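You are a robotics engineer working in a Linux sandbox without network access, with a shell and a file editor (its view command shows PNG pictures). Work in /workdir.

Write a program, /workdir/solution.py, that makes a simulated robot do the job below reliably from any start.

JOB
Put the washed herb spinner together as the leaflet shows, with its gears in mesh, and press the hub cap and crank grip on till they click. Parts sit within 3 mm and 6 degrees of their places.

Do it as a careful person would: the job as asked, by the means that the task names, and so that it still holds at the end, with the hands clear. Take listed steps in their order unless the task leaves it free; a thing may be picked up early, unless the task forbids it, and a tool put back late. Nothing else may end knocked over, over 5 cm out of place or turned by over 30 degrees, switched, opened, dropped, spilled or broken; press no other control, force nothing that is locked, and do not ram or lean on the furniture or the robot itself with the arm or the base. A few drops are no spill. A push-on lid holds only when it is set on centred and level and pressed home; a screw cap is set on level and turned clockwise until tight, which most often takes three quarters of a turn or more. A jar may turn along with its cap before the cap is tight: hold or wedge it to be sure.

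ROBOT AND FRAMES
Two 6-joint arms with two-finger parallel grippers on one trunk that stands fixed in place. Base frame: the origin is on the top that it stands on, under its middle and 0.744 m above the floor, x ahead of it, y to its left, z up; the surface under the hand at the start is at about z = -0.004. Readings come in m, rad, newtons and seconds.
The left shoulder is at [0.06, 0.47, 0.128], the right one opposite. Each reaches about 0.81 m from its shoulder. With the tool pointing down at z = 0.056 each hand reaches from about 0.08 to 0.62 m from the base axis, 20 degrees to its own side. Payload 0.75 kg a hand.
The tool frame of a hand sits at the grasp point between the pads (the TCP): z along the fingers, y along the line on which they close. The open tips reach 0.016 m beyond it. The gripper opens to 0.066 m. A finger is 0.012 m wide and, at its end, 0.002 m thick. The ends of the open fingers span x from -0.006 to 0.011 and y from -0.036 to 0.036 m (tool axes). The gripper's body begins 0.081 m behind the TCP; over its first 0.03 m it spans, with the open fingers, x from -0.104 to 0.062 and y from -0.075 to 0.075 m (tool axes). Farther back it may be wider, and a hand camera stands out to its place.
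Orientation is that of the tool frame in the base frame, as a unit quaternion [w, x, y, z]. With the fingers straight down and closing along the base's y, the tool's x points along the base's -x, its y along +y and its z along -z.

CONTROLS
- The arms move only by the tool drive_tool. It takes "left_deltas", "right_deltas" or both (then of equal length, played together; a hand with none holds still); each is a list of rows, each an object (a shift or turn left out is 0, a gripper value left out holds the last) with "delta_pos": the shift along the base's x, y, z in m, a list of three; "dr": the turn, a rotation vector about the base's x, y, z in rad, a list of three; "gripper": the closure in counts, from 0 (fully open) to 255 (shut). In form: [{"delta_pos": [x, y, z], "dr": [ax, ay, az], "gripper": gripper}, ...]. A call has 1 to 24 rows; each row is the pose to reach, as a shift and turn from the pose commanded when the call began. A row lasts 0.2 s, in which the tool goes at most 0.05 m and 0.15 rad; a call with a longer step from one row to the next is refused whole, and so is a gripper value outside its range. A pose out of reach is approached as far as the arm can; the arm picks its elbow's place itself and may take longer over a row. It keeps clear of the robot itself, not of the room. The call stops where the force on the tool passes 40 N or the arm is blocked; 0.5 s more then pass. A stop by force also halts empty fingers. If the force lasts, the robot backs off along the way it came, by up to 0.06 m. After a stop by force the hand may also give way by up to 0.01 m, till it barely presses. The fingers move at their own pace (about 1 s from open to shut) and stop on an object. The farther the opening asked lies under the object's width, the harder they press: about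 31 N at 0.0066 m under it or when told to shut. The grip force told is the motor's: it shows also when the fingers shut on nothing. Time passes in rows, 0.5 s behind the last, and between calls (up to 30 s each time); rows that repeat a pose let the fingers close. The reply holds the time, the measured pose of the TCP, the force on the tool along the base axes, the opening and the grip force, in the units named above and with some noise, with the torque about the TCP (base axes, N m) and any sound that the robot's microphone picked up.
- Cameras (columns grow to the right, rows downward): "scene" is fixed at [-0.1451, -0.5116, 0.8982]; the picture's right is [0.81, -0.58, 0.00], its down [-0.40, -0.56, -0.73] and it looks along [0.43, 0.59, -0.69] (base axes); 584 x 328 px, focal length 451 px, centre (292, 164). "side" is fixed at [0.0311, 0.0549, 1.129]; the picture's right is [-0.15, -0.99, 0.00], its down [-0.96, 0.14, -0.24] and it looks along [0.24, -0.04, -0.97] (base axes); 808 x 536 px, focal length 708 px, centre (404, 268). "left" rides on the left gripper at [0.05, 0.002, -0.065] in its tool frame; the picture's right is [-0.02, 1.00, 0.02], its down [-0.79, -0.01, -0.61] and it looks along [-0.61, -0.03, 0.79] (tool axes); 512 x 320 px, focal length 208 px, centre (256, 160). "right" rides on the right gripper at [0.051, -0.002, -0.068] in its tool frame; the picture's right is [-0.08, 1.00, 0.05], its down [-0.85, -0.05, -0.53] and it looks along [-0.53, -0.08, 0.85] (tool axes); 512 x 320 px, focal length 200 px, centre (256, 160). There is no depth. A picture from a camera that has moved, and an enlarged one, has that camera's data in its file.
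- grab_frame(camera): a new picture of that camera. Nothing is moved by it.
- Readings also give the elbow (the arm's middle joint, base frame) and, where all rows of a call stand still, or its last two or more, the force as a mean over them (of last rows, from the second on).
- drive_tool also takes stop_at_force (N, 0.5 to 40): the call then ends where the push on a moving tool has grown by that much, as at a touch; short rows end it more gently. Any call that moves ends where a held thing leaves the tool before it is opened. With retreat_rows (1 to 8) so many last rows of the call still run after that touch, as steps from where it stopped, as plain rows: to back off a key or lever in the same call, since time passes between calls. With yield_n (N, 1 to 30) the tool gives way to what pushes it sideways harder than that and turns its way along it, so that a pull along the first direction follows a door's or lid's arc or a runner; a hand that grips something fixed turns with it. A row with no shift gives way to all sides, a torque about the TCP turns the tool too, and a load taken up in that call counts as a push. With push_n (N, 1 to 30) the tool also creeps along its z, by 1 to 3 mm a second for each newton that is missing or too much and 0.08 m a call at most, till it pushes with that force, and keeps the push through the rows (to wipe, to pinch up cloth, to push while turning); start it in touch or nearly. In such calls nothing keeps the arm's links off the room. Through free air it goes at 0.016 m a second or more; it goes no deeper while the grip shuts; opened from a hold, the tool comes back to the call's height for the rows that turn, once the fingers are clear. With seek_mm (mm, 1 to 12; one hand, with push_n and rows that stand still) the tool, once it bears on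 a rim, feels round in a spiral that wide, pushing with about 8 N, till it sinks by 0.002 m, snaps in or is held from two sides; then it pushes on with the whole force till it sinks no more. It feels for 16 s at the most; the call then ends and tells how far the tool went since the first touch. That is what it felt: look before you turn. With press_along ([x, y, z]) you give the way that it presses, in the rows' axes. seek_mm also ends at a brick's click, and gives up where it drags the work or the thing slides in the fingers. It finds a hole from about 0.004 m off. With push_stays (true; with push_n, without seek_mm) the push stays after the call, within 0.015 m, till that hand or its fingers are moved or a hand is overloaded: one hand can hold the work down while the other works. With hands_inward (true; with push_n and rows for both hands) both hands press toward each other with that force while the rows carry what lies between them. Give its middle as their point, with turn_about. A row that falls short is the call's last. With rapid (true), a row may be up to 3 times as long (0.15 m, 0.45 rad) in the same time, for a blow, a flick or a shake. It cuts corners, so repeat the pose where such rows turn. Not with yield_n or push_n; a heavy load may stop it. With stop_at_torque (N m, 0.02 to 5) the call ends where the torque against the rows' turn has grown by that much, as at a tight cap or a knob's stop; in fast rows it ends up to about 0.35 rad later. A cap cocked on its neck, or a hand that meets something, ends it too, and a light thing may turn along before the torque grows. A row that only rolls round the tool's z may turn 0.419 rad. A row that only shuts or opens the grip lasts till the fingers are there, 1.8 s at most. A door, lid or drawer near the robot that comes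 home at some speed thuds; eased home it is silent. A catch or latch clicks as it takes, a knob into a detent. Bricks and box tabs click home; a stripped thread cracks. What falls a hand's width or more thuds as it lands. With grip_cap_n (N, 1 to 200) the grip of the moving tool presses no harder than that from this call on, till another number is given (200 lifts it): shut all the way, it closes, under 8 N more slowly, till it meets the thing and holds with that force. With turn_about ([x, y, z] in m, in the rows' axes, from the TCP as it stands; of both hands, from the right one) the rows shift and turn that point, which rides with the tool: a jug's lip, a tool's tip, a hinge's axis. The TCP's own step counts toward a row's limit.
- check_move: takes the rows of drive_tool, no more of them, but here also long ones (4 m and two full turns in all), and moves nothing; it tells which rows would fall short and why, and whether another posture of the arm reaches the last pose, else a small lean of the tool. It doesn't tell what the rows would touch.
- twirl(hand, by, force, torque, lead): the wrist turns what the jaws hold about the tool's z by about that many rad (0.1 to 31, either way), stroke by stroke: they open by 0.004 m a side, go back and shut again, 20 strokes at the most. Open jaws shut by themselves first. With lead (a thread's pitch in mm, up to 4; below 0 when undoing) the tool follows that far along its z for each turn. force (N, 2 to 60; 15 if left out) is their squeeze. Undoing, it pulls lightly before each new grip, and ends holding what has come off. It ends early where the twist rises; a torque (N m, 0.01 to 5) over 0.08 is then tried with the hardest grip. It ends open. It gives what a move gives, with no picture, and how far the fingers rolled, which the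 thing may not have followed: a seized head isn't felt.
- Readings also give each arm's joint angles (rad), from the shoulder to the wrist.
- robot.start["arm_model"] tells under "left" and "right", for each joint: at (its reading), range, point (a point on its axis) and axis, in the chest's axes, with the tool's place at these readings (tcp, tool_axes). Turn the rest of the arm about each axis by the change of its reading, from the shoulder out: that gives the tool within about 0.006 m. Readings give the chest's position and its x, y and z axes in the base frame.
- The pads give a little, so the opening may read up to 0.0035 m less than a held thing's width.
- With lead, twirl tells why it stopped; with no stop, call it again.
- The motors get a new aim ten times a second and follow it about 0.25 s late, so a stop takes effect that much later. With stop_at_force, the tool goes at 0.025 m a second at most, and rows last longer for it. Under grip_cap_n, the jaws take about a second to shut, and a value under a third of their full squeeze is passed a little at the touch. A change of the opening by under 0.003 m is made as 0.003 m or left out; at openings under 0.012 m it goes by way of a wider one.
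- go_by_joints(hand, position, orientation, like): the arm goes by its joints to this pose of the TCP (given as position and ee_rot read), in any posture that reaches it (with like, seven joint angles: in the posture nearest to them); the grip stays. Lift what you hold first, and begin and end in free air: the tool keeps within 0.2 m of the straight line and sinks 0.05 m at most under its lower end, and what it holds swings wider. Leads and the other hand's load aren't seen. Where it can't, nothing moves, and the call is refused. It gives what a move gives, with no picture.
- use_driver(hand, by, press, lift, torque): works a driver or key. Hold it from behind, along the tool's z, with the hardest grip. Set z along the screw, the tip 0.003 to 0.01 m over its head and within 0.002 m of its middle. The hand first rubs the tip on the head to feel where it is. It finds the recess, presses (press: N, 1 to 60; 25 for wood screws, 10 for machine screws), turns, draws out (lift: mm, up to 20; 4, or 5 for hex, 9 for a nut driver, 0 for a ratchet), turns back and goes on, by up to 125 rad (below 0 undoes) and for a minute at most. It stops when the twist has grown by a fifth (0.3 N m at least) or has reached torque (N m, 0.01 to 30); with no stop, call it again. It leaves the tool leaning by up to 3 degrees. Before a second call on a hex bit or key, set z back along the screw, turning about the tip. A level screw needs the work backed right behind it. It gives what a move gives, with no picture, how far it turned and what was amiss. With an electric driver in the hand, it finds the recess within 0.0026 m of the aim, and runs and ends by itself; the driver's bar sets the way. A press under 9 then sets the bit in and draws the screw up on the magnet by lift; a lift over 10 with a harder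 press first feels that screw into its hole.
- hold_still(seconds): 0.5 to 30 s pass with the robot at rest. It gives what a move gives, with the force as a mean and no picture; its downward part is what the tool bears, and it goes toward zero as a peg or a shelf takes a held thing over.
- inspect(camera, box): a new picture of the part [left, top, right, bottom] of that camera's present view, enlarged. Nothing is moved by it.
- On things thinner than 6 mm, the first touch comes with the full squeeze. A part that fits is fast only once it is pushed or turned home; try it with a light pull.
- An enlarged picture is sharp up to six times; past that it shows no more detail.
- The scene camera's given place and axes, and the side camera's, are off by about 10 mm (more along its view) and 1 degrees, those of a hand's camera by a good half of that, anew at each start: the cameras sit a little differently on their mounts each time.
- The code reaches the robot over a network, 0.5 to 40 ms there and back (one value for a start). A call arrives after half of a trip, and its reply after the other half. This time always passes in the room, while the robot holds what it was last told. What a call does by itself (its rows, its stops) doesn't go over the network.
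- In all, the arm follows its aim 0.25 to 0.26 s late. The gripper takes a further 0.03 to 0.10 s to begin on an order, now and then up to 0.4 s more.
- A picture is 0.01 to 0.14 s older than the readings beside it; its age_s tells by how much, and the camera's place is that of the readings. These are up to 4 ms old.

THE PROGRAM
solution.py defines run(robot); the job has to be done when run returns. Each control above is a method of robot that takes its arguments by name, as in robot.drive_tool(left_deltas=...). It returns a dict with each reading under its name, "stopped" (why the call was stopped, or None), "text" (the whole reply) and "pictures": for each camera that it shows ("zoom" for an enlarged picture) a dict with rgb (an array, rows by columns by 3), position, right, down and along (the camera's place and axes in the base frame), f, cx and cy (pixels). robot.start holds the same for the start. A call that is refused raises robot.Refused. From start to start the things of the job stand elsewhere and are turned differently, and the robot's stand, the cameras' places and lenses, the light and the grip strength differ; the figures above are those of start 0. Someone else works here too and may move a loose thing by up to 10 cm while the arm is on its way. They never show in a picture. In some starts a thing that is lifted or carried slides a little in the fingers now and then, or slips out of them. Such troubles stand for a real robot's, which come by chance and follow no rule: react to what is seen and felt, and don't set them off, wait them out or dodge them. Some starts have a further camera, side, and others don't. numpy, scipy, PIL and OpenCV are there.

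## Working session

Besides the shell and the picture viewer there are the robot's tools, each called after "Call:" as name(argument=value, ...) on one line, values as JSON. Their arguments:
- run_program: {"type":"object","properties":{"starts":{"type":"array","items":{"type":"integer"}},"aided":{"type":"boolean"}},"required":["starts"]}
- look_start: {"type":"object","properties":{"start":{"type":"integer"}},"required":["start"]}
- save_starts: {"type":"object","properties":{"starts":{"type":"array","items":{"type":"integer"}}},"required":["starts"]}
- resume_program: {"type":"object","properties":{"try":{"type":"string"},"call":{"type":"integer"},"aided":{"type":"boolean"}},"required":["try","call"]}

Start 0 reads:
t: 0.0
left_position: [0.2923, 0.3908, 0.3416]
left_ee_rot: [-0.008, 0.0, 1.0, 0.002]
left_wrist_force: [0.8, -0.1, -0.2]
left_wrist_torque: [-0.04, -0.01, -0.02]
left_grip_width: 0.0661
left_grip_force: 0.1
left_joint angles: [0.328, -0.297, 0.0, 1.496, 0.002, 1.96, 0.328]
left_elbow: [0.0311, 0.4799, 0.4322]
right_position: [0.3943, -0.4697, 0.202]
right_ee_rot: [-0.01, 0.002, 1.0, -0.001]
right_wrist_force: [0.1, 0.5, 0.2]
right_wrist_torque: [-0.02, -0.04, -0.01]
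right_grip_width: 0.0661
right_grip_force: 0.0
right_joint angles: [0.002, -0.065, 0.0, 1.735, -0.002, 1.492, 0.005]
right_elbow: [0.1001, -0.47, 0.4311]
chest position: [-0.0, 0.0, 0.128]
chest axes: [[1.0, 0.0, 0.0], [0.0, 1.0, 0.0], [0.0, 0.0, 1.0]]
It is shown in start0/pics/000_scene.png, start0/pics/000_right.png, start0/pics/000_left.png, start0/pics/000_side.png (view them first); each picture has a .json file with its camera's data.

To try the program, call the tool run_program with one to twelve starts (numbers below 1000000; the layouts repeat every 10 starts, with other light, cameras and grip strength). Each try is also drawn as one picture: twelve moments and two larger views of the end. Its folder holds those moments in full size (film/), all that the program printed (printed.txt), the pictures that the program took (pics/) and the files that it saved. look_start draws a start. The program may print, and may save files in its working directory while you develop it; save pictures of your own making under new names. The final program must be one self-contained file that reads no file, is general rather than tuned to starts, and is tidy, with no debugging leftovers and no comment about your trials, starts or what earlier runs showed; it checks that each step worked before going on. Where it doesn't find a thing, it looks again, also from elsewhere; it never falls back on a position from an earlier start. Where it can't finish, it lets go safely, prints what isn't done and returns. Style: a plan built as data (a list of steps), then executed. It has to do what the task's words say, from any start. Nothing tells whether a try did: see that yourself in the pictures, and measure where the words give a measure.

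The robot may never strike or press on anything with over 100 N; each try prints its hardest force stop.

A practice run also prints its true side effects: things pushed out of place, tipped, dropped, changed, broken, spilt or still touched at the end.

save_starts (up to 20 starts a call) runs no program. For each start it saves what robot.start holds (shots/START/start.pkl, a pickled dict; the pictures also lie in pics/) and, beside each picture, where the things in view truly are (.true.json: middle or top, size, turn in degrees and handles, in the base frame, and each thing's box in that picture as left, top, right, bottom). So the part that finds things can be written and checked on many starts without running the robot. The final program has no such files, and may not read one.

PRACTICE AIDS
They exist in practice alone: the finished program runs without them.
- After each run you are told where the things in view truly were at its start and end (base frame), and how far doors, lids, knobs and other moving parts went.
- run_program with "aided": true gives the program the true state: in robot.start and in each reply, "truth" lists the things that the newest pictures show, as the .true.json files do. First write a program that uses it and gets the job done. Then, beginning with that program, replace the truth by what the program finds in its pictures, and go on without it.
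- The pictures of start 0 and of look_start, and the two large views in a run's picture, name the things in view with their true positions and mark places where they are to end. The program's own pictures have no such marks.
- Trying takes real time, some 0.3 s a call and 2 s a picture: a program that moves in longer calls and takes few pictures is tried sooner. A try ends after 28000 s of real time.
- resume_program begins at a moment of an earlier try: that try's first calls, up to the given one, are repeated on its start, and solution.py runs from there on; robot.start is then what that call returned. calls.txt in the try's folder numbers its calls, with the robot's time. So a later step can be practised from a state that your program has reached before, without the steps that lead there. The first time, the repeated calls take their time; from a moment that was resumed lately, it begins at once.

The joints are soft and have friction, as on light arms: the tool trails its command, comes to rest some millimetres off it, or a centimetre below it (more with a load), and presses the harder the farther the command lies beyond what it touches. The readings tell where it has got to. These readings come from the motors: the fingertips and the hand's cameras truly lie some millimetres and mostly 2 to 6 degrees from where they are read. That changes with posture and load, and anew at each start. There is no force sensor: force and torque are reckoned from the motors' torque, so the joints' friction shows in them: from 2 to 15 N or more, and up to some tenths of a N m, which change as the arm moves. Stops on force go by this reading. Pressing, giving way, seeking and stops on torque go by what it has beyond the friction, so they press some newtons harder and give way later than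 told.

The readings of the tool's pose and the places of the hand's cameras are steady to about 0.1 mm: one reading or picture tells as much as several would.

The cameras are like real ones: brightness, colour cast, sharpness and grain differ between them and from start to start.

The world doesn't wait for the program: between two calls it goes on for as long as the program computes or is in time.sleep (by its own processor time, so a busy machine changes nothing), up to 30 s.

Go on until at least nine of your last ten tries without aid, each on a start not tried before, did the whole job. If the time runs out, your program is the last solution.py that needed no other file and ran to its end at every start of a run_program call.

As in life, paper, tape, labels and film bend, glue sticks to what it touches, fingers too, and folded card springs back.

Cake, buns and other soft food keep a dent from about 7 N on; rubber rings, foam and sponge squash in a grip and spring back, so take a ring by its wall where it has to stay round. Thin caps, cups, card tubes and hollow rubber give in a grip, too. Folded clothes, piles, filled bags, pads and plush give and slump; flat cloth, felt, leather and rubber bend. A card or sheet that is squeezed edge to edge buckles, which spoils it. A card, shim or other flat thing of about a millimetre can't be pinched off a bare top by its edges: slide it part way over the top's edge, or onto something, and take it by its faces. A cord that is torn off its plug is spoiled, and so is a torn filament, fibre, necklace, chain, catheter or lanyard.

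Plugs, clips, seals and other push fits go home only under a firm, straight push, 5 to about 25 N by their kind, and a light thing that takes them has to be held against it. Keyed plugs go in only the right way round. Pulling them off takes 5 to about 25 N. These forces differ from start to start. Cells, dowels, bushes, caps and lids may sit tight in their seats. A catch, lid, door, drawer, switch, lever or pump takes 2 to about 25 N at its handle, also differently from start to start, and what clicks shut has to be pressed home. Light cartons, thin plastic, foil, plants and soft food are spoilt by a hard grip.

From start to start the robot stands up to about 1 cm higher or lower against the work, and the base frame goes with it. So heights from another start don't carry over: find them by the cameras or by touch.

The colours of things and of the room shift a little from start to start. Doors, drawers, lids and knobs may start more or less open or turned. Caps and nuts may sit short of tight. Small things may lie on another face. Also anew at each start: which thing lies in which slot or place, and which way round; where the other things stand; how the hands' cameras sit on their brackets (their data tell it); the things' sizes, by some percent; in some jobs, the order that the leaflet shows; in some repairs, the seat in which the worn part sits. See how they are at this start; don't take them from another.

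```bash
cd /workdir; ls -laR . | head -60; cat start0/pics/*.json; nproc; free -g; python3 -V
```

```text
.:
total 16
drwxr-xr-x  4 agent agent 4096 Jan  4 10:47 .
drwxr-xr-x 22 root  root  4096 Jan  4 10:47 ..
drwxr-xr-x  2 agent agent 4096 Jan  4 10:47 pics
drwxr-xr-x  3 agent agent 4096 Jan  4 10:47 start0

./pics:
total 8
drwxr-xr-x 2 agent agent 4096 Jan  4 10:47 .
drwxr-xr-x 4 agent agent 4096 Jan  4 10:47 ..

./start0:
total 12
drwxr-xr-x 3 agent agent 4096 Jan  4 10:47 .
drwxr-xr-x 4 agent agent 4096 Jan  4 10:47 ..
drwxr-xr-x 2 agent agent 4096 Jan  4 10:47 pics

./start0/pics:
total 1476
drwxr-xr-x 2 agent agent   4096 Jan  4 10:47 .
drwxr-xr-x 3 agent agent   4096 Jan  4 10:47 ..
-rw-r--r-- 1 agent agent    199 Jan  1  1970 000_left.json
-rw-r--r-- 1 agent agent 233481 Jan  1  1970 000_left.png
-rw-r--r-- 1 agent agent    200 Jan  1  1970 000_right.json
-rw-r--r-- 1 agent agent 265075 Jan  1  1970 000_right.png
-rw-r--r-- 1 agent agent    198 Jan  1  1970 000_scene.json
-rw-r--r-- 1 agent agent 337795 Jan  1  1970 000_scene.png
-rw-r--r-- 1 agent agent    196 Jan  1  1970 000_side.json
-rw-r--r-- 1 agent agent 639941 Jan  1  1970 000_side.png
{"position": [0.2443, 0.3926, 0.4077], "right": [0.0193, 0.9997, -0.0137], "down": [0.801, -0.0074, 0.5987], "along": [0.5984, -0.0225, -0.8009], "f": 207.8, "cx": 256.0, "cy": 160.0, "age_s": 0.027}{"position": [0.3458, -0.4712, 0.2711], "right": [0.0877, 0.9949, -0.0487], "down": [0.8567, -0.0503, 0.5135], "along": [0.5084, -0.0868, -0.8567], "f": 199.7, "cx": 256.0, "cy": 160.0, "age_s": 0.05}{"position": [-0.1451, -0.5116, 0.8982], "right": [0.8111, -0.5849, 0.0], "down": [-0.4012, -0.5564, -0.7276], "along": [0.4256, 0.5902, -0.686], "f": 450.6, "cx": 292.0, "cy": 164.0, "age_s": 0.03}{"position": [0.0311, 0.0549, 1.129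], "right": [-0.148, -0.989, 0.0], "down": [-0.9605, 0.1438, -0.2381], "along": [0.2354, -0.0352, -0.9712], "f": 707.7, "cx": 404.0, "cy": 268.0, "age_s": 0.026}2
               total        used        free      shared  buff/cache   available
Mem:               3           0           3           0           0           3
Swap:              0           0           0
Python 3.13.15
```

View /workdir/start0/pics/000_scene.png

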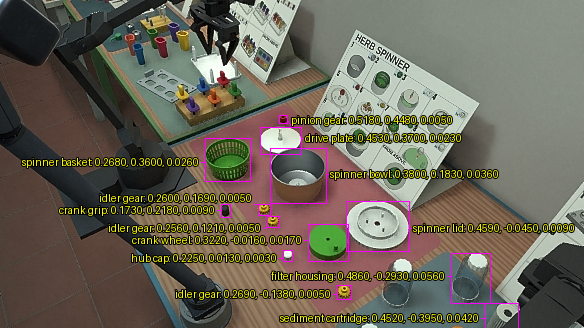

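View /workdir/start0/pics/000_side.png

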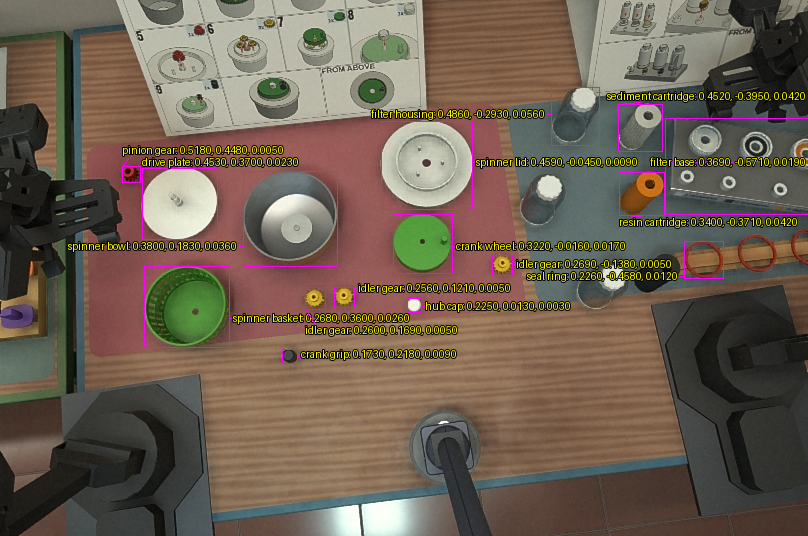

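View /workdir/start0/pics/000_right.png

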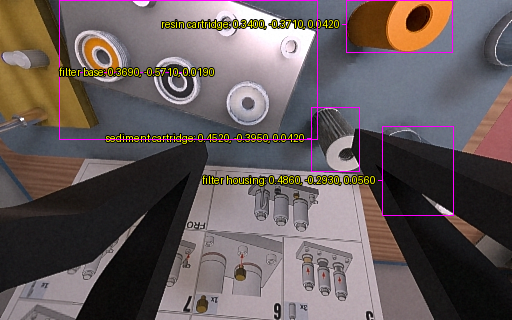

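View /workdir/start0/pics/000_left.png

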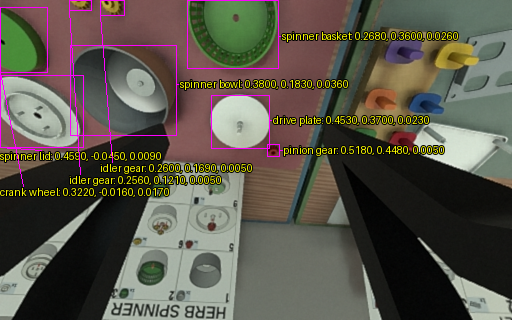

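Call:
save_starts(starts=[0,1,2,3,4,5,6,7,8,9,10,11,12,13,14,15,16,17,18,19])

```text
shots/0: start.pkl, pics/000_scene.true.json, pics/000_right.true.json, pics/000_left.true.json, pics/000_side.true.json
shots/1: start.pkl, pics/000_scene.true.json, pics/000_right.true.json, pics/000_left.true.json, pics/000_side.true.json
shots/2: start.pkl, pics/000_scene.true.json, pics/000_right.true.json, pics/000_left.true.json, pics/000_side.true.json
shots/3: start.pkl, pics/000_scene.true.json, pics/000_right.true.json, pics/000_left.true.json, pics/000_side.true.json
shots/4: start.pkl, pics/000_scene.true.json, pics/000_right.true.json, pics/000_left.true.json, pics/000_side.true.json
shots/5: start.pkl, pics/000_scene.true.json, pics/000_right.true.json, pics/000_left.true.json, pics/000_side.true.json
shots/6: start.pkl, pics/000_scene.true.json, pics/000_right.true.json, pics/000_left.true.json, pics/000_side.true.json
shots/7: start.pkl, pics/000_scene.true.json, pics/000_right.true.json, pics/000_left.true.json, pics/000_side.true.json
shots/8: start.pkl, pics/000_scene.true.json, pics/000_right.true.json, pics/000_left.true.json, pics/000_side.true.json
shots/9: start.pkl, pics/000_scene.true.json, pics/000_right.true.json, pics/000_left.true.json, pics/000_side.true.json
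shots/10: start.pkl, pics/000_scene.true.json, pics/000_right.true.json, pics/000_left.true.json, pics/000_side.true.json
shots/11: start.pkl, pics/000_scene.true.json, pics/000_right.true.json, pics/000_left.true.json, pics/000_side.true.json
shots/12: start.pkl, pics/000_scene.true.json, pics/000_right.true.json, pics/000_left.true.json, pics/000_side.true.json
shots/13: start.pkl, pics/000_scene.true.json, pics/000_right.true.json, pics/000_left.true.json, pics/000_side.true.json
shots/14: start.pkl, pics/000_scene.true.json, pics/000_right.true.json, pics/000_left.true.json, pics/000_side.true.json
shots/15: start.pkl, pics/000_scene.true.json, pics/000_right.true.json, pics/000_left.true.json, pics/000_side.true.json
shots/16: start.pkl, pics/000_scene.true.json, pics/000_right.true.json, pics/000_left.true.json, pics/000_side.true.json
shots/17: start.pkl, pics/000_scene.true.json, pics/000_right.true.json, pics/000_left.true.json, pics/000_side.true.json
shots/18: start.pkl, pics/000_scene.true.json, pics/000_right.true.json, pics/000_left.true.json, pics/000_side.true.json
shots/19: start.pkl, pics/000_scene.true.json, pics/000_right.true.json, pics/000_left.true.json, pics/000_side.true.json
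```

```bash
cd /workdir; ls -R shots | head -40; cat shots/0/pics/*side.true.json
```

```text
shots:
0
1
10
11
12
13
14
15
16
17
18
19
2
3
4
5
6
7
8
9

shots/0:
pics
start.pkl

shots/0/pics:
000_left.json
000_left.png
000_left.true.json
000_right.json
000_right.png
000_right.true.json
000_scene.json
000_scene.png
000_scene.true.json
000_side.json
000_side.png
000_side.true.json

{"time_s": 0.0, "things": [{"name": "spinner bowl", "centre": [0.38, 0.183, 0.036], "size": [0.144, 0.144, 0.079], "yaw": -63.0, "tilt": 0, "foot_top_z": [-0.004, 0.075], "box": [243, 171, 337, 266]}, {"name": "spinner basket", "centre": [0.268, 0.36, 0.026], "size": [0.124, 0.124, 0.06], "yaw": -121.0, "tilt": 0, "foot_top_z": [-0.004, 0.056], "box": [144, 266, 229, 347]}, {"name": "drive plate", "centre": [0.453, 0.37, 0.023], "size": [0.123, 0.123, 0.053], "yaw": -97.0, "tilt": 0, "foot_top_z": [-0.004, 0.049], "box": [142, 168, 217, 239]}, {"name": "spinner lid", "centre": [0.459, -0.045, 0.009], "size": [0.152, 0.152, 0.026], "yaw": -102.0, "tilt": 0, "foot_top_z": [-0.004, 0.022], "box": [381, 121, 472, 209]}, {"name": "pinion gear", "centre": [0.518, 0.448, 0.005], "size": [0.026, 0.026, 0.017], "yaw": -72.0, "tilt": 0, "foot_top_z": [-0.004, 0.013], "box": [122, 166, 140, 182]}, {"name": "idler gear", "centre": [0.269, -0.138, 0.005], "size": [0.032, 0.032, 0.017], "yaw": -94.0, "tilt": 0, "foot_top_z": [-0.004, 0.013], "box": [492, 255, 512, 275]}, {"name": "idler gear", "centre": [0.26, 0.169, 0.005], "size": [0.032, 0.032, 0.017], "yaw": -111.0, "tilt": 0, "foot_top_z": [-0.004, 0.013], "box": [305, 289, 325, 309]}, {"name": "idler gear", "centre": [0.256, 0.121, 0.005], "size": [0.032, 0.032, 0.017], "yaw": -63.0, "tilt": 0, "foot_top_z": [-0.004, 0.013], "box": [334, 287, 354, 307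]}, {"name": "crank wheel", "centre": [0.322, -0.016, 0.017], "size": [0.093, 0.093, 0.042], "yaw": -99.0, "tilt": 0, "foot_top_z": [-0.004, 0.038], "box": [393, 214, 452, 273]}, {"name": "hub cap", "centre": [0.225, 0.013, 0.003], "size": [0.021, 0.021, 0.014], "yaw": 87.0, "tilt": 0, "foot_top_z": [-0.004, 0.01], "box": [407, 298, 421, 312]}, {"name": "crank grip", "centre": [0.173, 0.218, 0.009], "size": [0.02, 0.02, 0.027], "yaw": 78.0, "tilt": 0, "foot_top_z": [-0.004, 0.023], "box": [282, 349, 297, 363]}, {"name": "sediment cartridge", "centre": [0.452, -0.395, 0.042], "size": [0.04, 0.04, 0.092], "yaw": -106.0, "tilt": 0, "foot_top_z": [-0.004, 0.088], "box": [618, 104, 662, 151]}, {"name": "resin cartridge", "centre": [0.34, -0.371, 0.042], "size": [0.04, 0.04, 0.092], "yaw": -116.0, "tilt": 0, "foot_top_z": [-0.004, 0.088], "box": [619, 172, 664, 215]}, {"name": "filter base", "centre": [0.369, -0.571, 0.019], "size": [0.26, 0.13, 0.046], "yaw": -107.0, "tilt": 0, "foot_top_z": [-0.004, 0.042], "box": [665, 118, 808, 214]}, {"name": "filter housing", "centre": [0.486, -0.293, 0.056], "size": [0.055, 0.055, 0.12], "yaw": 103.0, "tilt": 0, "foot_top_z": [-0.004, 0.115], "box": [551, 87, 599, 145]}, {"name": "seal ring", "centre": [0.226, -0.458, 0.012], "size": [0.059, 0.059, 0.005], "yaw": -92.0, "tilt": 0, "foot_top_z": [0.009, 0.015], "box": [684, 241, 723, 278]}]}
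```

```bash
cd /workdir; mkdir -p tmp; cat > tmp/a.py <<'E'
import pickle, json, numpy as np
from PIL import Image
s=pickle.load(open('shots/0/start.pkl','rb'))
for k,v in s.items():
    if k!='pictures': print(k, v)
    else:
        for c,p in v.items(): print(c,{a:(b if a!='rgb' else b.shape) for a,b in p.items()})
for i in range(20):
    th={}
    for c in ['side','scene']:
        t=json.load(open(f'shots/{i}/pics/000_{c}.true.json'))
        for x in t['things']: th[(x['name'],tuple(x['centre']))]=x
    print(i)
    for x in th.values():
        if any(w in x['name'] for w in ['spinner','gear','crank','hub','drive']) and (i<10 or 'spinner' in x['name']):
            print('   ',x['name'],x['centre'],x['size'],x['yaw'],x['tilt'],x['foot_top_z'])
for n,cam in enumerate(['side','scene']):
    ims=[Image.open(f'shots/{i}/pics/000_{cam}.png') for i in range(10)]
    w,h=ims[0].size
    print([im.size for im in ims])
    for part in range(2):
        M=Image.new('RGB',(w*2,h*3))
        for j,im in enumerate(ims[part*5:part*5+5]): M.paste(im,((j%2)*w,(j//2)*h))
        M.save(f'tmp/m_{cam}{part}.png')
E
python3 tmp/a.py
```

```text
stopped None
text t: 0.0
left_position: [0.2923, 0.3908, 0.3416]
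left_ee_rot: [-0.008, 0.0, 1.0, 0.002]
left_wrist_force: [0.8, -0.1, -0.2]
left_wrist_torque: [-0.04, -0.01, -0.02]
left_grip_width: 0.0661
left_grip_force: 0.1
left_joint angles: [0.328, -0.297, 0.0, 1.496, 0.002, 1.96, 0.328]
left_elbow: [0.0311, 0.4799, 0.4322]
right_position: [0.3943, -0.4697, 0.202]
right_ee_rot: [-0.01, 0.002, 1.0, -0.001]
right_wrist_force: [0.1, 0.5, 0.2]
right_wrist_torque: [-0.02, -0.04, -0.01]
right_grip_width: 0.0661
right_grip_force: 0.0
right_joint angles: [0.002, -0.065, 0.0, 1.735, -0.002, 1.492, 0.005]
right_elbow: [0.1001, -0.47, 0.4311]
chest position: [-0.0, 0.0, 0.128]
chest axes: [[1.0, 0.0, 0.0], [0.0, 1.0, 0.0], [0.0, 0.0, 1.0]]
t 0.0
left_position [0.2923, 0.3908, 0.3416]
left_ee_rot [-0.008, 0.0, 1.0, 0.002]
left_wrist_force [0.8, -0.1, -0.2]
left_wrist_torque [-0.04, -0.01, -0.02]
left_grip_width 0.0661
left_grip_force 0.1
left_joint angles [0.328, -0.297, 0.0, 1.496, 0.002, 1.96, 0.328]
left_elbow [0.0311, 0.4799, 0.4322]
right_position [0.3943, -0.4697, 0.202]
right_ee_rot [-0.01, 0.002, 1.0, -0.001]
right_wrist_force [0.1, 0.5, 0.2]
right_wrist_torque [-0.02, -0.04, -0.01]
right_grip_width 0.0661
right_grip_force 0.0
right_joint angles [0.002, -0.065, 0.0, 1.735, -0.002, 1.492, 0.005]
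right_elbow [0.1001, -0.47, 0.4311]
chest position [-0.0, 0.0, 0.128]
chest axes [[1.0, 0.0, 0.0], [0.0, 1.0, 0.0], [0.0, 0.0, 1.0]]
scene {'position': array([-0.1451, -0.5116,  0.8982]), 'right': array([ 0.8111, -0.5849,  0.    ]), 'down': array([-0.4012, -0.5564, -0.7276]), 'along': array([ 0.4256,  0.5902, -0.686 ]), 'f': 450.6, 'cx': 292.0, 'cy': 164.0, 'age_s': 0.03, 'rgb': (328, 584, 3)}
right {'position': array([ 0.3458, -0.4712,  0.2711]), 'right': array([ 0.0877,  0.9949, -0.0487]), 'down': array([ 0.8567, -0.0503,  0.5135]), 'along': array([ 0.5084, -0.0868, -0.8567]), 'f': 199.7, 'cx': 256.0, 'cy': 160.0, 'age_s': 0.05, 'rgb': (320, 512, 3)}
left {'position': array([0.2443, 0.3926, 0.4077]), 'right': array([ 0.0193,  0.9997, -0.0137]), 'down': array([ 0.801 , -0.0074,  0.5987]), 'along': array([ 0.5984, -0.0225, -0.8009]), 'f': 207.8, 'cx': 256.0, 'cy': 160.0, 'age_s': 0.027, 'rgb': (320, 512, 3)}
side {'position': array([0.0311, 0.0549, 1.129 ]), 'right': array([-0.148, -0.989,  0.   ]), 'down': array([-0.9605,  0.1438, -0.2381]), 'along': array([ 0.2354, -0.0352, -0.9712]), 'f': 707.7, 'cx': 404.0, 'cy': 268.0, 'age_s': 0.026, 'rgb': (536, 808, 3)}
arm_model {'left': {'at': [0.3283, -0.29636, 0.0, 1.49505, 0.00122, 1.95983, 0.32847], 'range': [[-3.05433, 3.05433], [-1.81514, 1.22173], [0.0, 0.0], [0.03491, 3.10669], [-3.05433, 3.05433], [-1.8326, 2.19911], [-3.05433, 3.05433]], 'point': [[0.06, 0.47, -0.048], [0.06, 0.47, 0.0], [0.06, 0.47, 0.0], [0.031, 0.4799, 0.3044], [0.2074, 0.4198, 0.377], [0.2956, 0.3898, 0.4134], [0.2938, 0.3902, 0.3087]], 'axis': [[0.0, 0.0, -1.0], [0.3224, 0.9466, 0.0], [0.0, 0.0, 0.0], [0.3224, 0.9466, 0.0], [-0.8819, 0.3003, -0.3635], [0.3228, 0.9465, -0.0012], [0.0165, -0.0043, 0.9999]], 'slides': [False, False, False, False, False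, False, False], 'tcp': [0.2923, 0.3906, 0.2137], 'tool_axes': [[-0.9999, -0.0006, 0.0157], [-0.0005, 1.0, 0.0043], [-0.0157, 0.0043, -0.9999]]}, 'right': {'at': [0.00157, -0.06545, 0.0, 1.73468, -0.00157, 1.49243, 0.00611], 'range': [[-3.05433, 3.05433], [-1.81514, 1.22173], [0.0, 0.0], [0.03491, 3.10669], [-3.05433, 3.05433], [-1.8326, 2.19911], [-3.05433, 3.05433]], 'point': [[0.06, -0.47, -0.048], [0.06, -0.47, 0.0], [0.06, -0.47, 0.0], [0.0998, -0.4699, 0.3033], [0.2988, -0.4696, 0.2836], [0.3984, -0.4694, 0.2738], [0.3963, -0.4696, 0.1691]], 'axis': [[0.0, 0.0, 1.0], [-0.0016, 1.0, 0.0], [0.0, 0.0, 0.0], [-0.0016, 1.0, 0.0], [0.9952, 0.0016, -0.0983], [-0.0018, 1.0, -0.0016], [-0.02, -0.0016, -0.9998]], 'slides': [False, False, False, False, False, False, False], 'tcp': [0.3944, -0.4698, 0.0741], 'tool_axes': [[-0.9998, 0.0051, 0.0192], [0.005, 1.0, -0.0017], [-0.0192, -0.0016, -0.9998]]}}
0
    spinner bowl [0.38, 0.183, 0.036] [0.144, 0.144, 0.079] -63.0 0 [-0.004, 0.075]
    spinner basket [0.268, 0.36, 0.026] [0.124, 0.124, 0.06] -121.0 0 [-0.004, 0.056]
    drive plate [0.453, 0.37, 0.023] [0.123, 0.123, 0.053] -97.0 0 [-0.004, 0.049]
    spinner lid [0.459, -0.045, 0.009] [0.152, 0.152, 0.026] -102.0 0 [-0.004, 0.022]
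    pinion gear [0.518, 0.448, 0.005] [0.026, 0.026, 0.017] -72.0 0 [-0.004, 0.013]
    idler gear [0.269, -0.138, 0.005] [0.032, 0.032, 0.017] -94.0 0 [-0.004, 0.013]
    idler gear [0.26, 0.169, 0.005] [0.032, 0.032, 0.017] -111.0 0 [-0.004, 0.013]
    idler gear [0.256, 0.121, 0.005] [0.032, 0.032, 0.017] -63.0 0 [-0.004, 0.013]
    crank wheel [0.322, -0.016, 0.017] [0.093, 0.093, 0.042] -99.0 0 [-0.004, 0.038]
    hub cap [0.225, 0.013, 0.003] [0.021, 0.021, 0.014] 87.0 0 [-0.004, 0.01]
    crank grip [0.173, 0.218, 0.009] [0.02, 0.02, 0.027] 78.0 0 [-0.004, 0.023]
1
    spinner bowl [0.424, 0.183, 0.036] [0.146, 0.146, 0.08] -88.0 0 [-0.004, 0.076]
    spinner basket [0.486, 0.329, 0.026] [0.125, 0.125, 0.061] -93.0 0 [-0.004, 0.056]
    drive plate [0.259, 0.361, 0.023] [0.124, 0.124, 0.054] -89.0 0 [-0.004, 0.05]
    spinner lid [0.442, -0.026, 0.009] [0.153, 0.153, 0.026] -67.0 0 [-0.004, 0.022]
    pinion gear [0.239, 0.217, 0.005] [0.027, 0.027, 0.018] -39.0 0 [-0.004, 0.013]
    idler gear [0.301, 0.171, 0.005] [0.032, 0.032, 0.018] -76.0 0 [-0.004, 0.013]
    idler gear [0.378, -0.137, 0.005] [0.032, 0.032, 0.018] -70.0 0 [-0.004, 0.013]
    idler gear [0.328, -0.107, 0.005] [0.032, 0.032, 0.018] -89.0 0 [-0.004, 0.013]
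    crank wheel [0.292, 0.002, 0.017] [0.094, 0.094, 0.043] -125.0 0 [-0.004, 0.038]
    hub cap [0.2, 0.08, 0.003] [0.021, 0.021, 0.014] 124.0 2 [-0.005, 0.01]
    crank grip [0.421, 0.446, 0.009] [0.02, 0.02, 0.027] 71.0 0 [-0.004, 0.023]
2
    spinner bowl [0.449, 0.158, 0.039] [0.144, 0.144, 0.08] -63.0 0 [-0.001, 0.079]
    spinner basket [0.477, 0.379, 0.029] [0.124, 0.124, 0.06] -102.0 0 [-0.001, 0.059]
    drive plate [0.315, 0.378, 0.026] [0.123, 0.123, 0.053] -80.0 0 [-0.001, 0.053]
    spinner lid [0.483, -0.02, 0.012] [0.152, 0.152, 0.026] -83.0 0 [-0.001, 0.026]
    pinion gear [0.245, 0.234, 0.008] [0.026, 0.026, 0.017] -87.0 0 [-0.001, 0.017]
    idler gear [0.307, 0.491, 0.008] [0.032, 0.032, 0.017] -116.0 0 [-0.001, 0.017]
    idler gear [0.318, 0.15, 0.008] [0.032, 0.032, 0.017] -108.0 0 [-0.001, 0.017]
    idler gear [0.304, 0.071, 0.008] [0.032, 0.032, 0.017] -82.0 0 [-0.001, 0.017]
    crank wheel [0.289, -0.04, 0.02] [0.093, 0.093, 0.042] -61.0 0 [-0.001, 0.042]
    hub cap [0.424, -0.161, 0.006] [0.021, 0.021, 0.014] 73.0 0 [-0.001, 0.013]
    crank grip [0.294, -0.113, 0.013] [0.02, 0.02, 0.027] 60.0 0 [-0.001, 0.027]
3
    spinner bowl [0.367, 0.237, 0.038] [0.143, 0.143, 0.079] -86.0 0 [-0.001, 0.078]
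    spinner basket [0.438, 0.434, 0.029] [0.122, 0.122, 0.059] -74.0 0 [-0.001, 0.059]
    drive plate [0.286, 0.413, 0.026] [0.122, 0.122, 0.053] -70.0 0 [-0.001, 0.052]
    spinner lid [0.455, 0.041, 0.012] [0.15, 0.15, 0.026] -91.0 0 [-0.001, 0.025]
    pinion gear [0.365, -0.064, 0.008] [0.026, 0.026, 0.017] -120.0 0 [-0.001, 0.016]
    idler gear [0.206, 0.243, 0.008] [0.032, 0.032, 0.017] -44.0 0 [-0.001, 0.016]
    idler gear [0.261, 0.194, 0.008] [0.032, 0.032, 0.017] -91.0 0 [-0.001, 0.016]
    idler gear [0.348, 0.533, 0.008] [0.032, 0.032, 0.017] -116.0 0 [-0.001, 0.016]
    crank wheel [0.318, 0.027, 0.02] [0.092, 0.092, 0.042] -77.0 0 [-0.001, 0.041]
    hub cap [0.218, -0.023, 0.006] [0.02, 0.02, 0.013] 99.0 1 [-0.001, 0.013]
    crank grip [0.214, 0.147, 0.013] [0.019, 0.019, 0.027] 138.0 0 [-0.001, 0.026]
4
    spinner bowl [0.408, 0.157, 0.033] [0.14, 0.14, 0.077] -84.0 0 [-0.006, 0.071]
    spinner basket [0.246, 0.369, 0.023] [0.12, 0.12, 0.059] -121.0 0 [-0.006, 0.053]
    drive plate [0.455, 0.406, 0.02] [0.12, 0.12, 0.052] -80.0 0 [-0.006, 0.046]
    spinner lid [0.468, -0.069, 0.007] [0.148, 0.148, 0.025] -103.0 0 [-0.006, 0.02]
    pinion gear [0.237, 0.499, 0.003] [0.026, 0.026, 0.017] -98.0 0 [-0.006, 0.011]
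    idler gear [0.262, 0.233, 0.003] [0.031, 0.031, 0.017] -93.0 0 [-0.006, 0.011]
    idler gear [0.225, 0.157, 0.003] [0.031, 0.031, 0.017] -84.0 0 [-0.006, 0.011]
    idler gear [0.327, -0.175, 0.003] [0.031, 0.031, 0.017] -127.0 0 [-0.006, 0.011]
    crank wheel [0.282, -0.045, 0.015] [0.091, 0.091, 0.041] -83.0 0 [-0.006, 0.035]
    hub cap [0.256, 0.041, 0.001] [0.02, 0.02, 0.013] 112.0 0 [-0.006, 0.007]
    crank grip [0.357, -0.103, 0.007] [0.019, 0.019, 0.026] 102.0 0 [-0.006, 0.02]
5
    spinner bowl [0.389, 0.118, 0.032] [0.145, 0.145, 0.08] -100.0 0 [-0.008, 0.072]
    spinner basket [0.529, 0.311, 0.022] [0.124, 0.124, 0.06] -99.0 0 [-0.008, 0.052]
    drive plate [0.358, 0.325, 0.019] [0.124, 0.124, 0.054] -75.0 0 [-0.008, 0.045]
    spinner lid [0.477, -0.039, 0.005] [0.152, 0.152, 0.026] -74.0 0 [-0.008, 0.018]
    pinion gear [0.49, 0.4, 0.001] [0.026, 0.026, 0.018] -95.0 0 [-0.008, 0.009]
    idler gear [0.322, -0.096, 0.001] [0.032, 0.032, 0.018] -98.0 0 [-0.008, 0.009]
    idler gear [0.24, 0.145, 0.001] [0.032, 0.032, 0.018] -96.0 0 [-0.008, 0.009]
    idler gear [0.226, 0.078, 0.001] [0.032, 0.032, 0.018] -133.0 1 [-0.009, 0.01]
    crank wheel [0.25, -0.042, 0.013] [0.093, 0.093, 0.042] -92.0 0 [-0.008, 0.034]
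    hub cap [0.234, 0.248, -0.002] [0.021, 0.021, 0.014] 80.0 0 [-0.008, 0.005]
    crank grip [0.158, -0.138, 0.005] [0.02, 0.02, 0.027] 112.0 0 [-0.008, 0.019]
6
    spinner bowl [0.395, 0.217, 0.033] [0.142, 0.142, 0.079] -121.0 0 [-0.006, 0.072]
    spinner basket [0.486, 0.408, 0.024] [0.122, 0.122, 0.059] -106.0 0 [-0.006, 0.053]
    drive plate [0.283, 0.409, 0.02] [0.121, 0.121, 0.053] -60.0 0 [-0.006, 0.047]
    spinner lid [0.467, -0.039, 0.007] [0.15, 0.15, 0.026] -98.0 0 [-0.006, 0.02]
    pinion gear [0.32, -0.101, 0.003] [0.026, 0.026, 0.017] -63.0 0 [-0.006, 0.011]
    idler gear [0.384, -0.114, 0.003] [0.032, 0.032, 0.017] -85.0 0 [-0.006, 0.011]
    idler gear [0.269, 0.179, 0.003] [0.032, 0.032, 0.017] -81.0 0 [-0.006, 0.011]
    idler gear [0.206, 0.142, 0.003] [0.032, 0.032, 0.017] -75.0 1 [-0.006, 0.011]
    crank wheel [0.282, 0.014, 0.015] [0.092, 0.092, 0.042] -74.0 0 [-0.006, 0.036]
    hub cap [0.272, 0.27, 0.001] [0.02, 0.02, 0.013] 118.0 0 [-0.006, 0.007]
    crank grip [0.385, 0.543, 0.007] [0.019, 0.019, 0.027] 80.0 0 [-0.006, 0.021]
7
    spinner bowl [0.382, 0.192, 0.036] [0.153, 0.153, 0.084] -80.0 0 [-0.006, 0.078]
    spinner basket [0.239, 0.383, 0.026] [0.131, 0.131, 0.064] -87.0 0 [-0.006, 0.058]
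    drive plate [0.495, 0.407, 0.022] [0.13, 0.13, 0.057] -88.0 0 [-0.006, 0.05]
    spinner lid [0.472, 0.044, 0.008] [0.161, 0.161, 0.028] -88.0 0 [-0.006, 0.022]
    pinion gear [0.248, 0.141, 0.003] [0.028, 0.028, 0.018] -71.0 0 [-0.006, 0.012]
    idler gear [0.294, 0.513, 0.003] [0.034, 0.034, 0.018] -101.0 0 [-0.006, 0.012]
    idler gear [0.342, -0.112, 0.003] [0.034, 0.034, 0.018] -91.0 0 [-0.006, 0.012]
    idler gear [0.184, 0.207, 0.003] [0.034, 0.034, 0.018] -105.0 0 [-0.006, 0.012]
    crank wheel [0.312, 0.018, 0.016] [0.099, 0.099, 0.045] -105.0 0 [-0.006, 0.039]
    hub cap [0.182, -0.022, 0.001] [0.022, 0.022, 0.014] 118.0 0 [-0.006, 0.008]
    crank grip [0.204, 0.277, 0.008] [0.021, 0.021, 0.029] 57.0 1 [-0.007, 0.023]
8
    spinner bowl [0.396, 0.136, 0.038] [0.151, 0.151, 0.083] -78.0 0 [-0.004, 0.08]
    spinner basket [0.299, 0.34, 0.028] [0.129, 0.129, 0.063] -100.0 0 [-0.004, 0.059]
    drive plate [0.486, 0.364, 0.024] [0.129, 0.129, 0.056] -76.0 0 [-0.004, 0.052]
    spinner lid [0.449, -0.062, 0.01] [0.159, 0.159, 0.027] -78.0 0 [-0.004, 0.024]
    pinion gear [0.254, 0.116, 0.005] [0.028, 0.028, 0.018] -113.0 0 [-0.004, 0.015]
    idler gear [0.196, 0.15, 0.005] [0.033, 0.034, 0.018] -93.0 1 [-0.004, 0.015]
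    idler gear [0.266, 0.163, 0.005] [0.033, 0.034, 0.018] -96.0 0 [-0.004, 0.015]
    idler gear [0.373, 0.448, 0.005] [0.033, 0.034, 0.018] -74.0 0 [-0.004, 0.015]
    crank wheel [0.266, -0.055, 0.018] [0.097, 0.097, 0.044] -93.0 0 [-0.004, 0.041]
    hub cap [0.282, -0.143, 0.003] [0.022, 0.022, 0.014] 83.0 0 [-0.004, 0.011]
    crank grip [0.309, -0.205, 0.01] [0.021, 0.021, 0.028] 56.0 1 [-0.004, 0.025]
9
    spinner bowl [0.38, 0.207, 0.034] [0.14, 0.14, 0.077] -101.0 0 [-0.005, 0.073]
    spinner basket [0.279, 0.39, 0.025] [0.12, 0.12, 0.058] -108.0 0 [-0.005, 0.054]
    drive plate [0.471, 0.399, 0.021] [0.12, 0.12, 0.052] -90.0 0 [-0.005, 0.047]
    spinner lid [0.458, 0.006, 0.008] [0.148, 0.148, 0.025] -87.0 0 [-0.005, 0.021]
    pinion gear [0.253, 0.084, 0.004] [0.026, 0.026, 0.017] -62.0 0 [-0.005, 0.012]
    idler gear [0.409, -0.142, 0.004] [0.031, 0.031, 0.017] -124.0 0 [-0.005, 0.012]
    idler gear [0.226, 0.155, 0.004] [0.031, 0.031, 0.017] -93.0 0 [-0.005, 0.012]
    idler gear [0.306, 0.505, 0.004] [0.031, 0.031, 0.017] -68.0 0 [-0.005, 0.012]
    crank wheel [0.305, -0.021, 0.016] [0.09, 0.09, 0.041] -60.0 0 [-0.005, 0.036]
    hub cap [0.162, 0.23, 0.002] [0.02, 0.02, 0.013] 72.0 0 [-0.005, 0.008]
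    crank grip [0.332, -0.162, 0.009] [0.019, 0.019, 0.026] 95.0 0 [-0.005, 0.022]
    herb spinner leaflet [0.679, 0.214, 0.132] [0.432, 0.198, 0.273] -91.0 0 [-0.005, 0.268]
10
    spinner bowl [0.38, 0.183, 0.036] [0.144, 0.144, 0.079] -63.0 0 [-0.004, 0.075]
    spinner basket [0.268, 0.36, 0.026] [0.124, 0.124, 0.06] -121.0 0 [-0.004, 0.056]
    spinner lid [0.459, -0.045, 0.009] [0.152, 0.152, 0.026] -102.0 0 [-0.004, 0.022]
11
    spinner bowl [0.424, 0.183, 0.036] [0.146, 0.146, 0.08] -88.0 0 [-0.004, 0.076]
    spinner basket [0.486, 0.329, 0.026] [0.125, 0.125, 0.061] -93.0 0 [-0.004, 0.056]
    spinner lid [0.442, -0.026, 0.009] [0.153, 0.153, 0.026] -67.0 0 [-0.004, 0.022]
12
    spinner bowl [0.449, 0.158, 0.039] [0.144, 0.144, 0.08] -63.0 0 [-0.001, 0.079]
    spinner basket [0.477, 0.378, 0.029] [0.124, 0.124, 0.06] -102.0 0 [-0.001, 0.059]
    spinner lid [0.483, -0.02, 0.012] [0.152, 0.152, 0.026] -83.0 0 [-0.001, 0.026]
13
    spinner bowl [0.367, 0.237, 0.038] [0.143, 0.143, 0.079] -86.0 0 [-0.001, 0.078]
    spinner basket [0.438, 0.434, 0.029] [0.122, 0.122, 0.059] -74.0 0 [-0.001, 0.059]
    spinner lid [0.455, 0.041, 0.012] [0.15, 0.15, 0.026] -91.0 0 [-0.001, 0.025]
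14
    spinner bowl [0.408, 0.157, 0.033] [0.14, 0.14, 0.077] -84.0 0 [-0.006, 0.071]
    spinner basket [0.246, 0.369, 0.023] [0.12, 0.12, 0.059] -121.0 0 [-0.006, 0.053]
    spinner lid [0.468, -0.068, 0.007] [0.148, 0.148, 0.025] -103.0 0 [-0.006, 0.02]
15
    spinner bowl [0.388, 0.118, 0.032] [0.145, 0.145, 0.08] -100.0 0 [-0.008, 0.072]
    spinner basket [0.529, 0.311, 0.022] [0.124, 0.124, 0.06] -99.0 0 [-0.008, 0.052]
    spinner lid [0.477, -0.038, 0.005] [0.152, 0.152, 0.026] -74.0 0 [-0.008, 0.018]
16
    spinner bowl [0.395, 0.217, 0.033] [0.142, 0.142, 0.079] -121.0 0 [-0.006, 0.072]
    spinner basket [0.486, 0.408, 0.024] [0.122, 0.122, 0.059] -106.0 0 [-0.006, 0.053]
    spinner lid [0.467, -0.039, 0.007] [0.15, 0.15, 0.026] -98.0 0 [-0.006, 0.02]
17
    spinner bowl [0.382, 0.192, 0.036] [0.153, 0.153, 0.084] -80.0 0 [-0.006, 0.078]
    spinner basket [0.239, 0.383, 0.026] [0.131, 0.131, 0.064] -87.0 0 [-0.006, 0.058]
    spinner lid [0.472, 0.044, 0.008] [0.161, 0.161, 0.028] -88.0 0 [-0.006, 0.022]
18
    spinner bowl [0.396, 0.136, 0.038] [0.151, 0.151, 0.083] -78.0 0 [-0.004, 0.08]
    spinner basket [0.299, 0.34, 0.028] [0.129, 0.129, 0.063] -100.0 0 [-0.004, 0.059]
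    spinner lid [0.449, -0.062, 0.01] [0.159, 0.159, 0.027] -78.0 0 [-0.004, 0.024]
19
    spinner bowl [0.38, 0.207, 0.034] [0.14, 0.14, 0.077] -101.0 0 [-0.005, 0.073]
    spinner basket [0.279, 0.39, 0.025] [0.12, 0.12, 0.058] -108.0 0 [-0.005, 0.054]
    spinner lid [0.458, 0.006, 0.008] [0.148, 0.148, 0.025] -87.0 0 [-0.005, 0.021]
[(808, 536), (808, 536), (808, 536), (808, 536), (808, 536), (808, 536), (808, 536), (808, 536), (808, 536), (808, 536)]
[(584, 328), (584, 328), (584, 328), (584, 328), (584, 328), (584, 328), (584, 328), (584, 328), (584, 328), (584, 328)]
```

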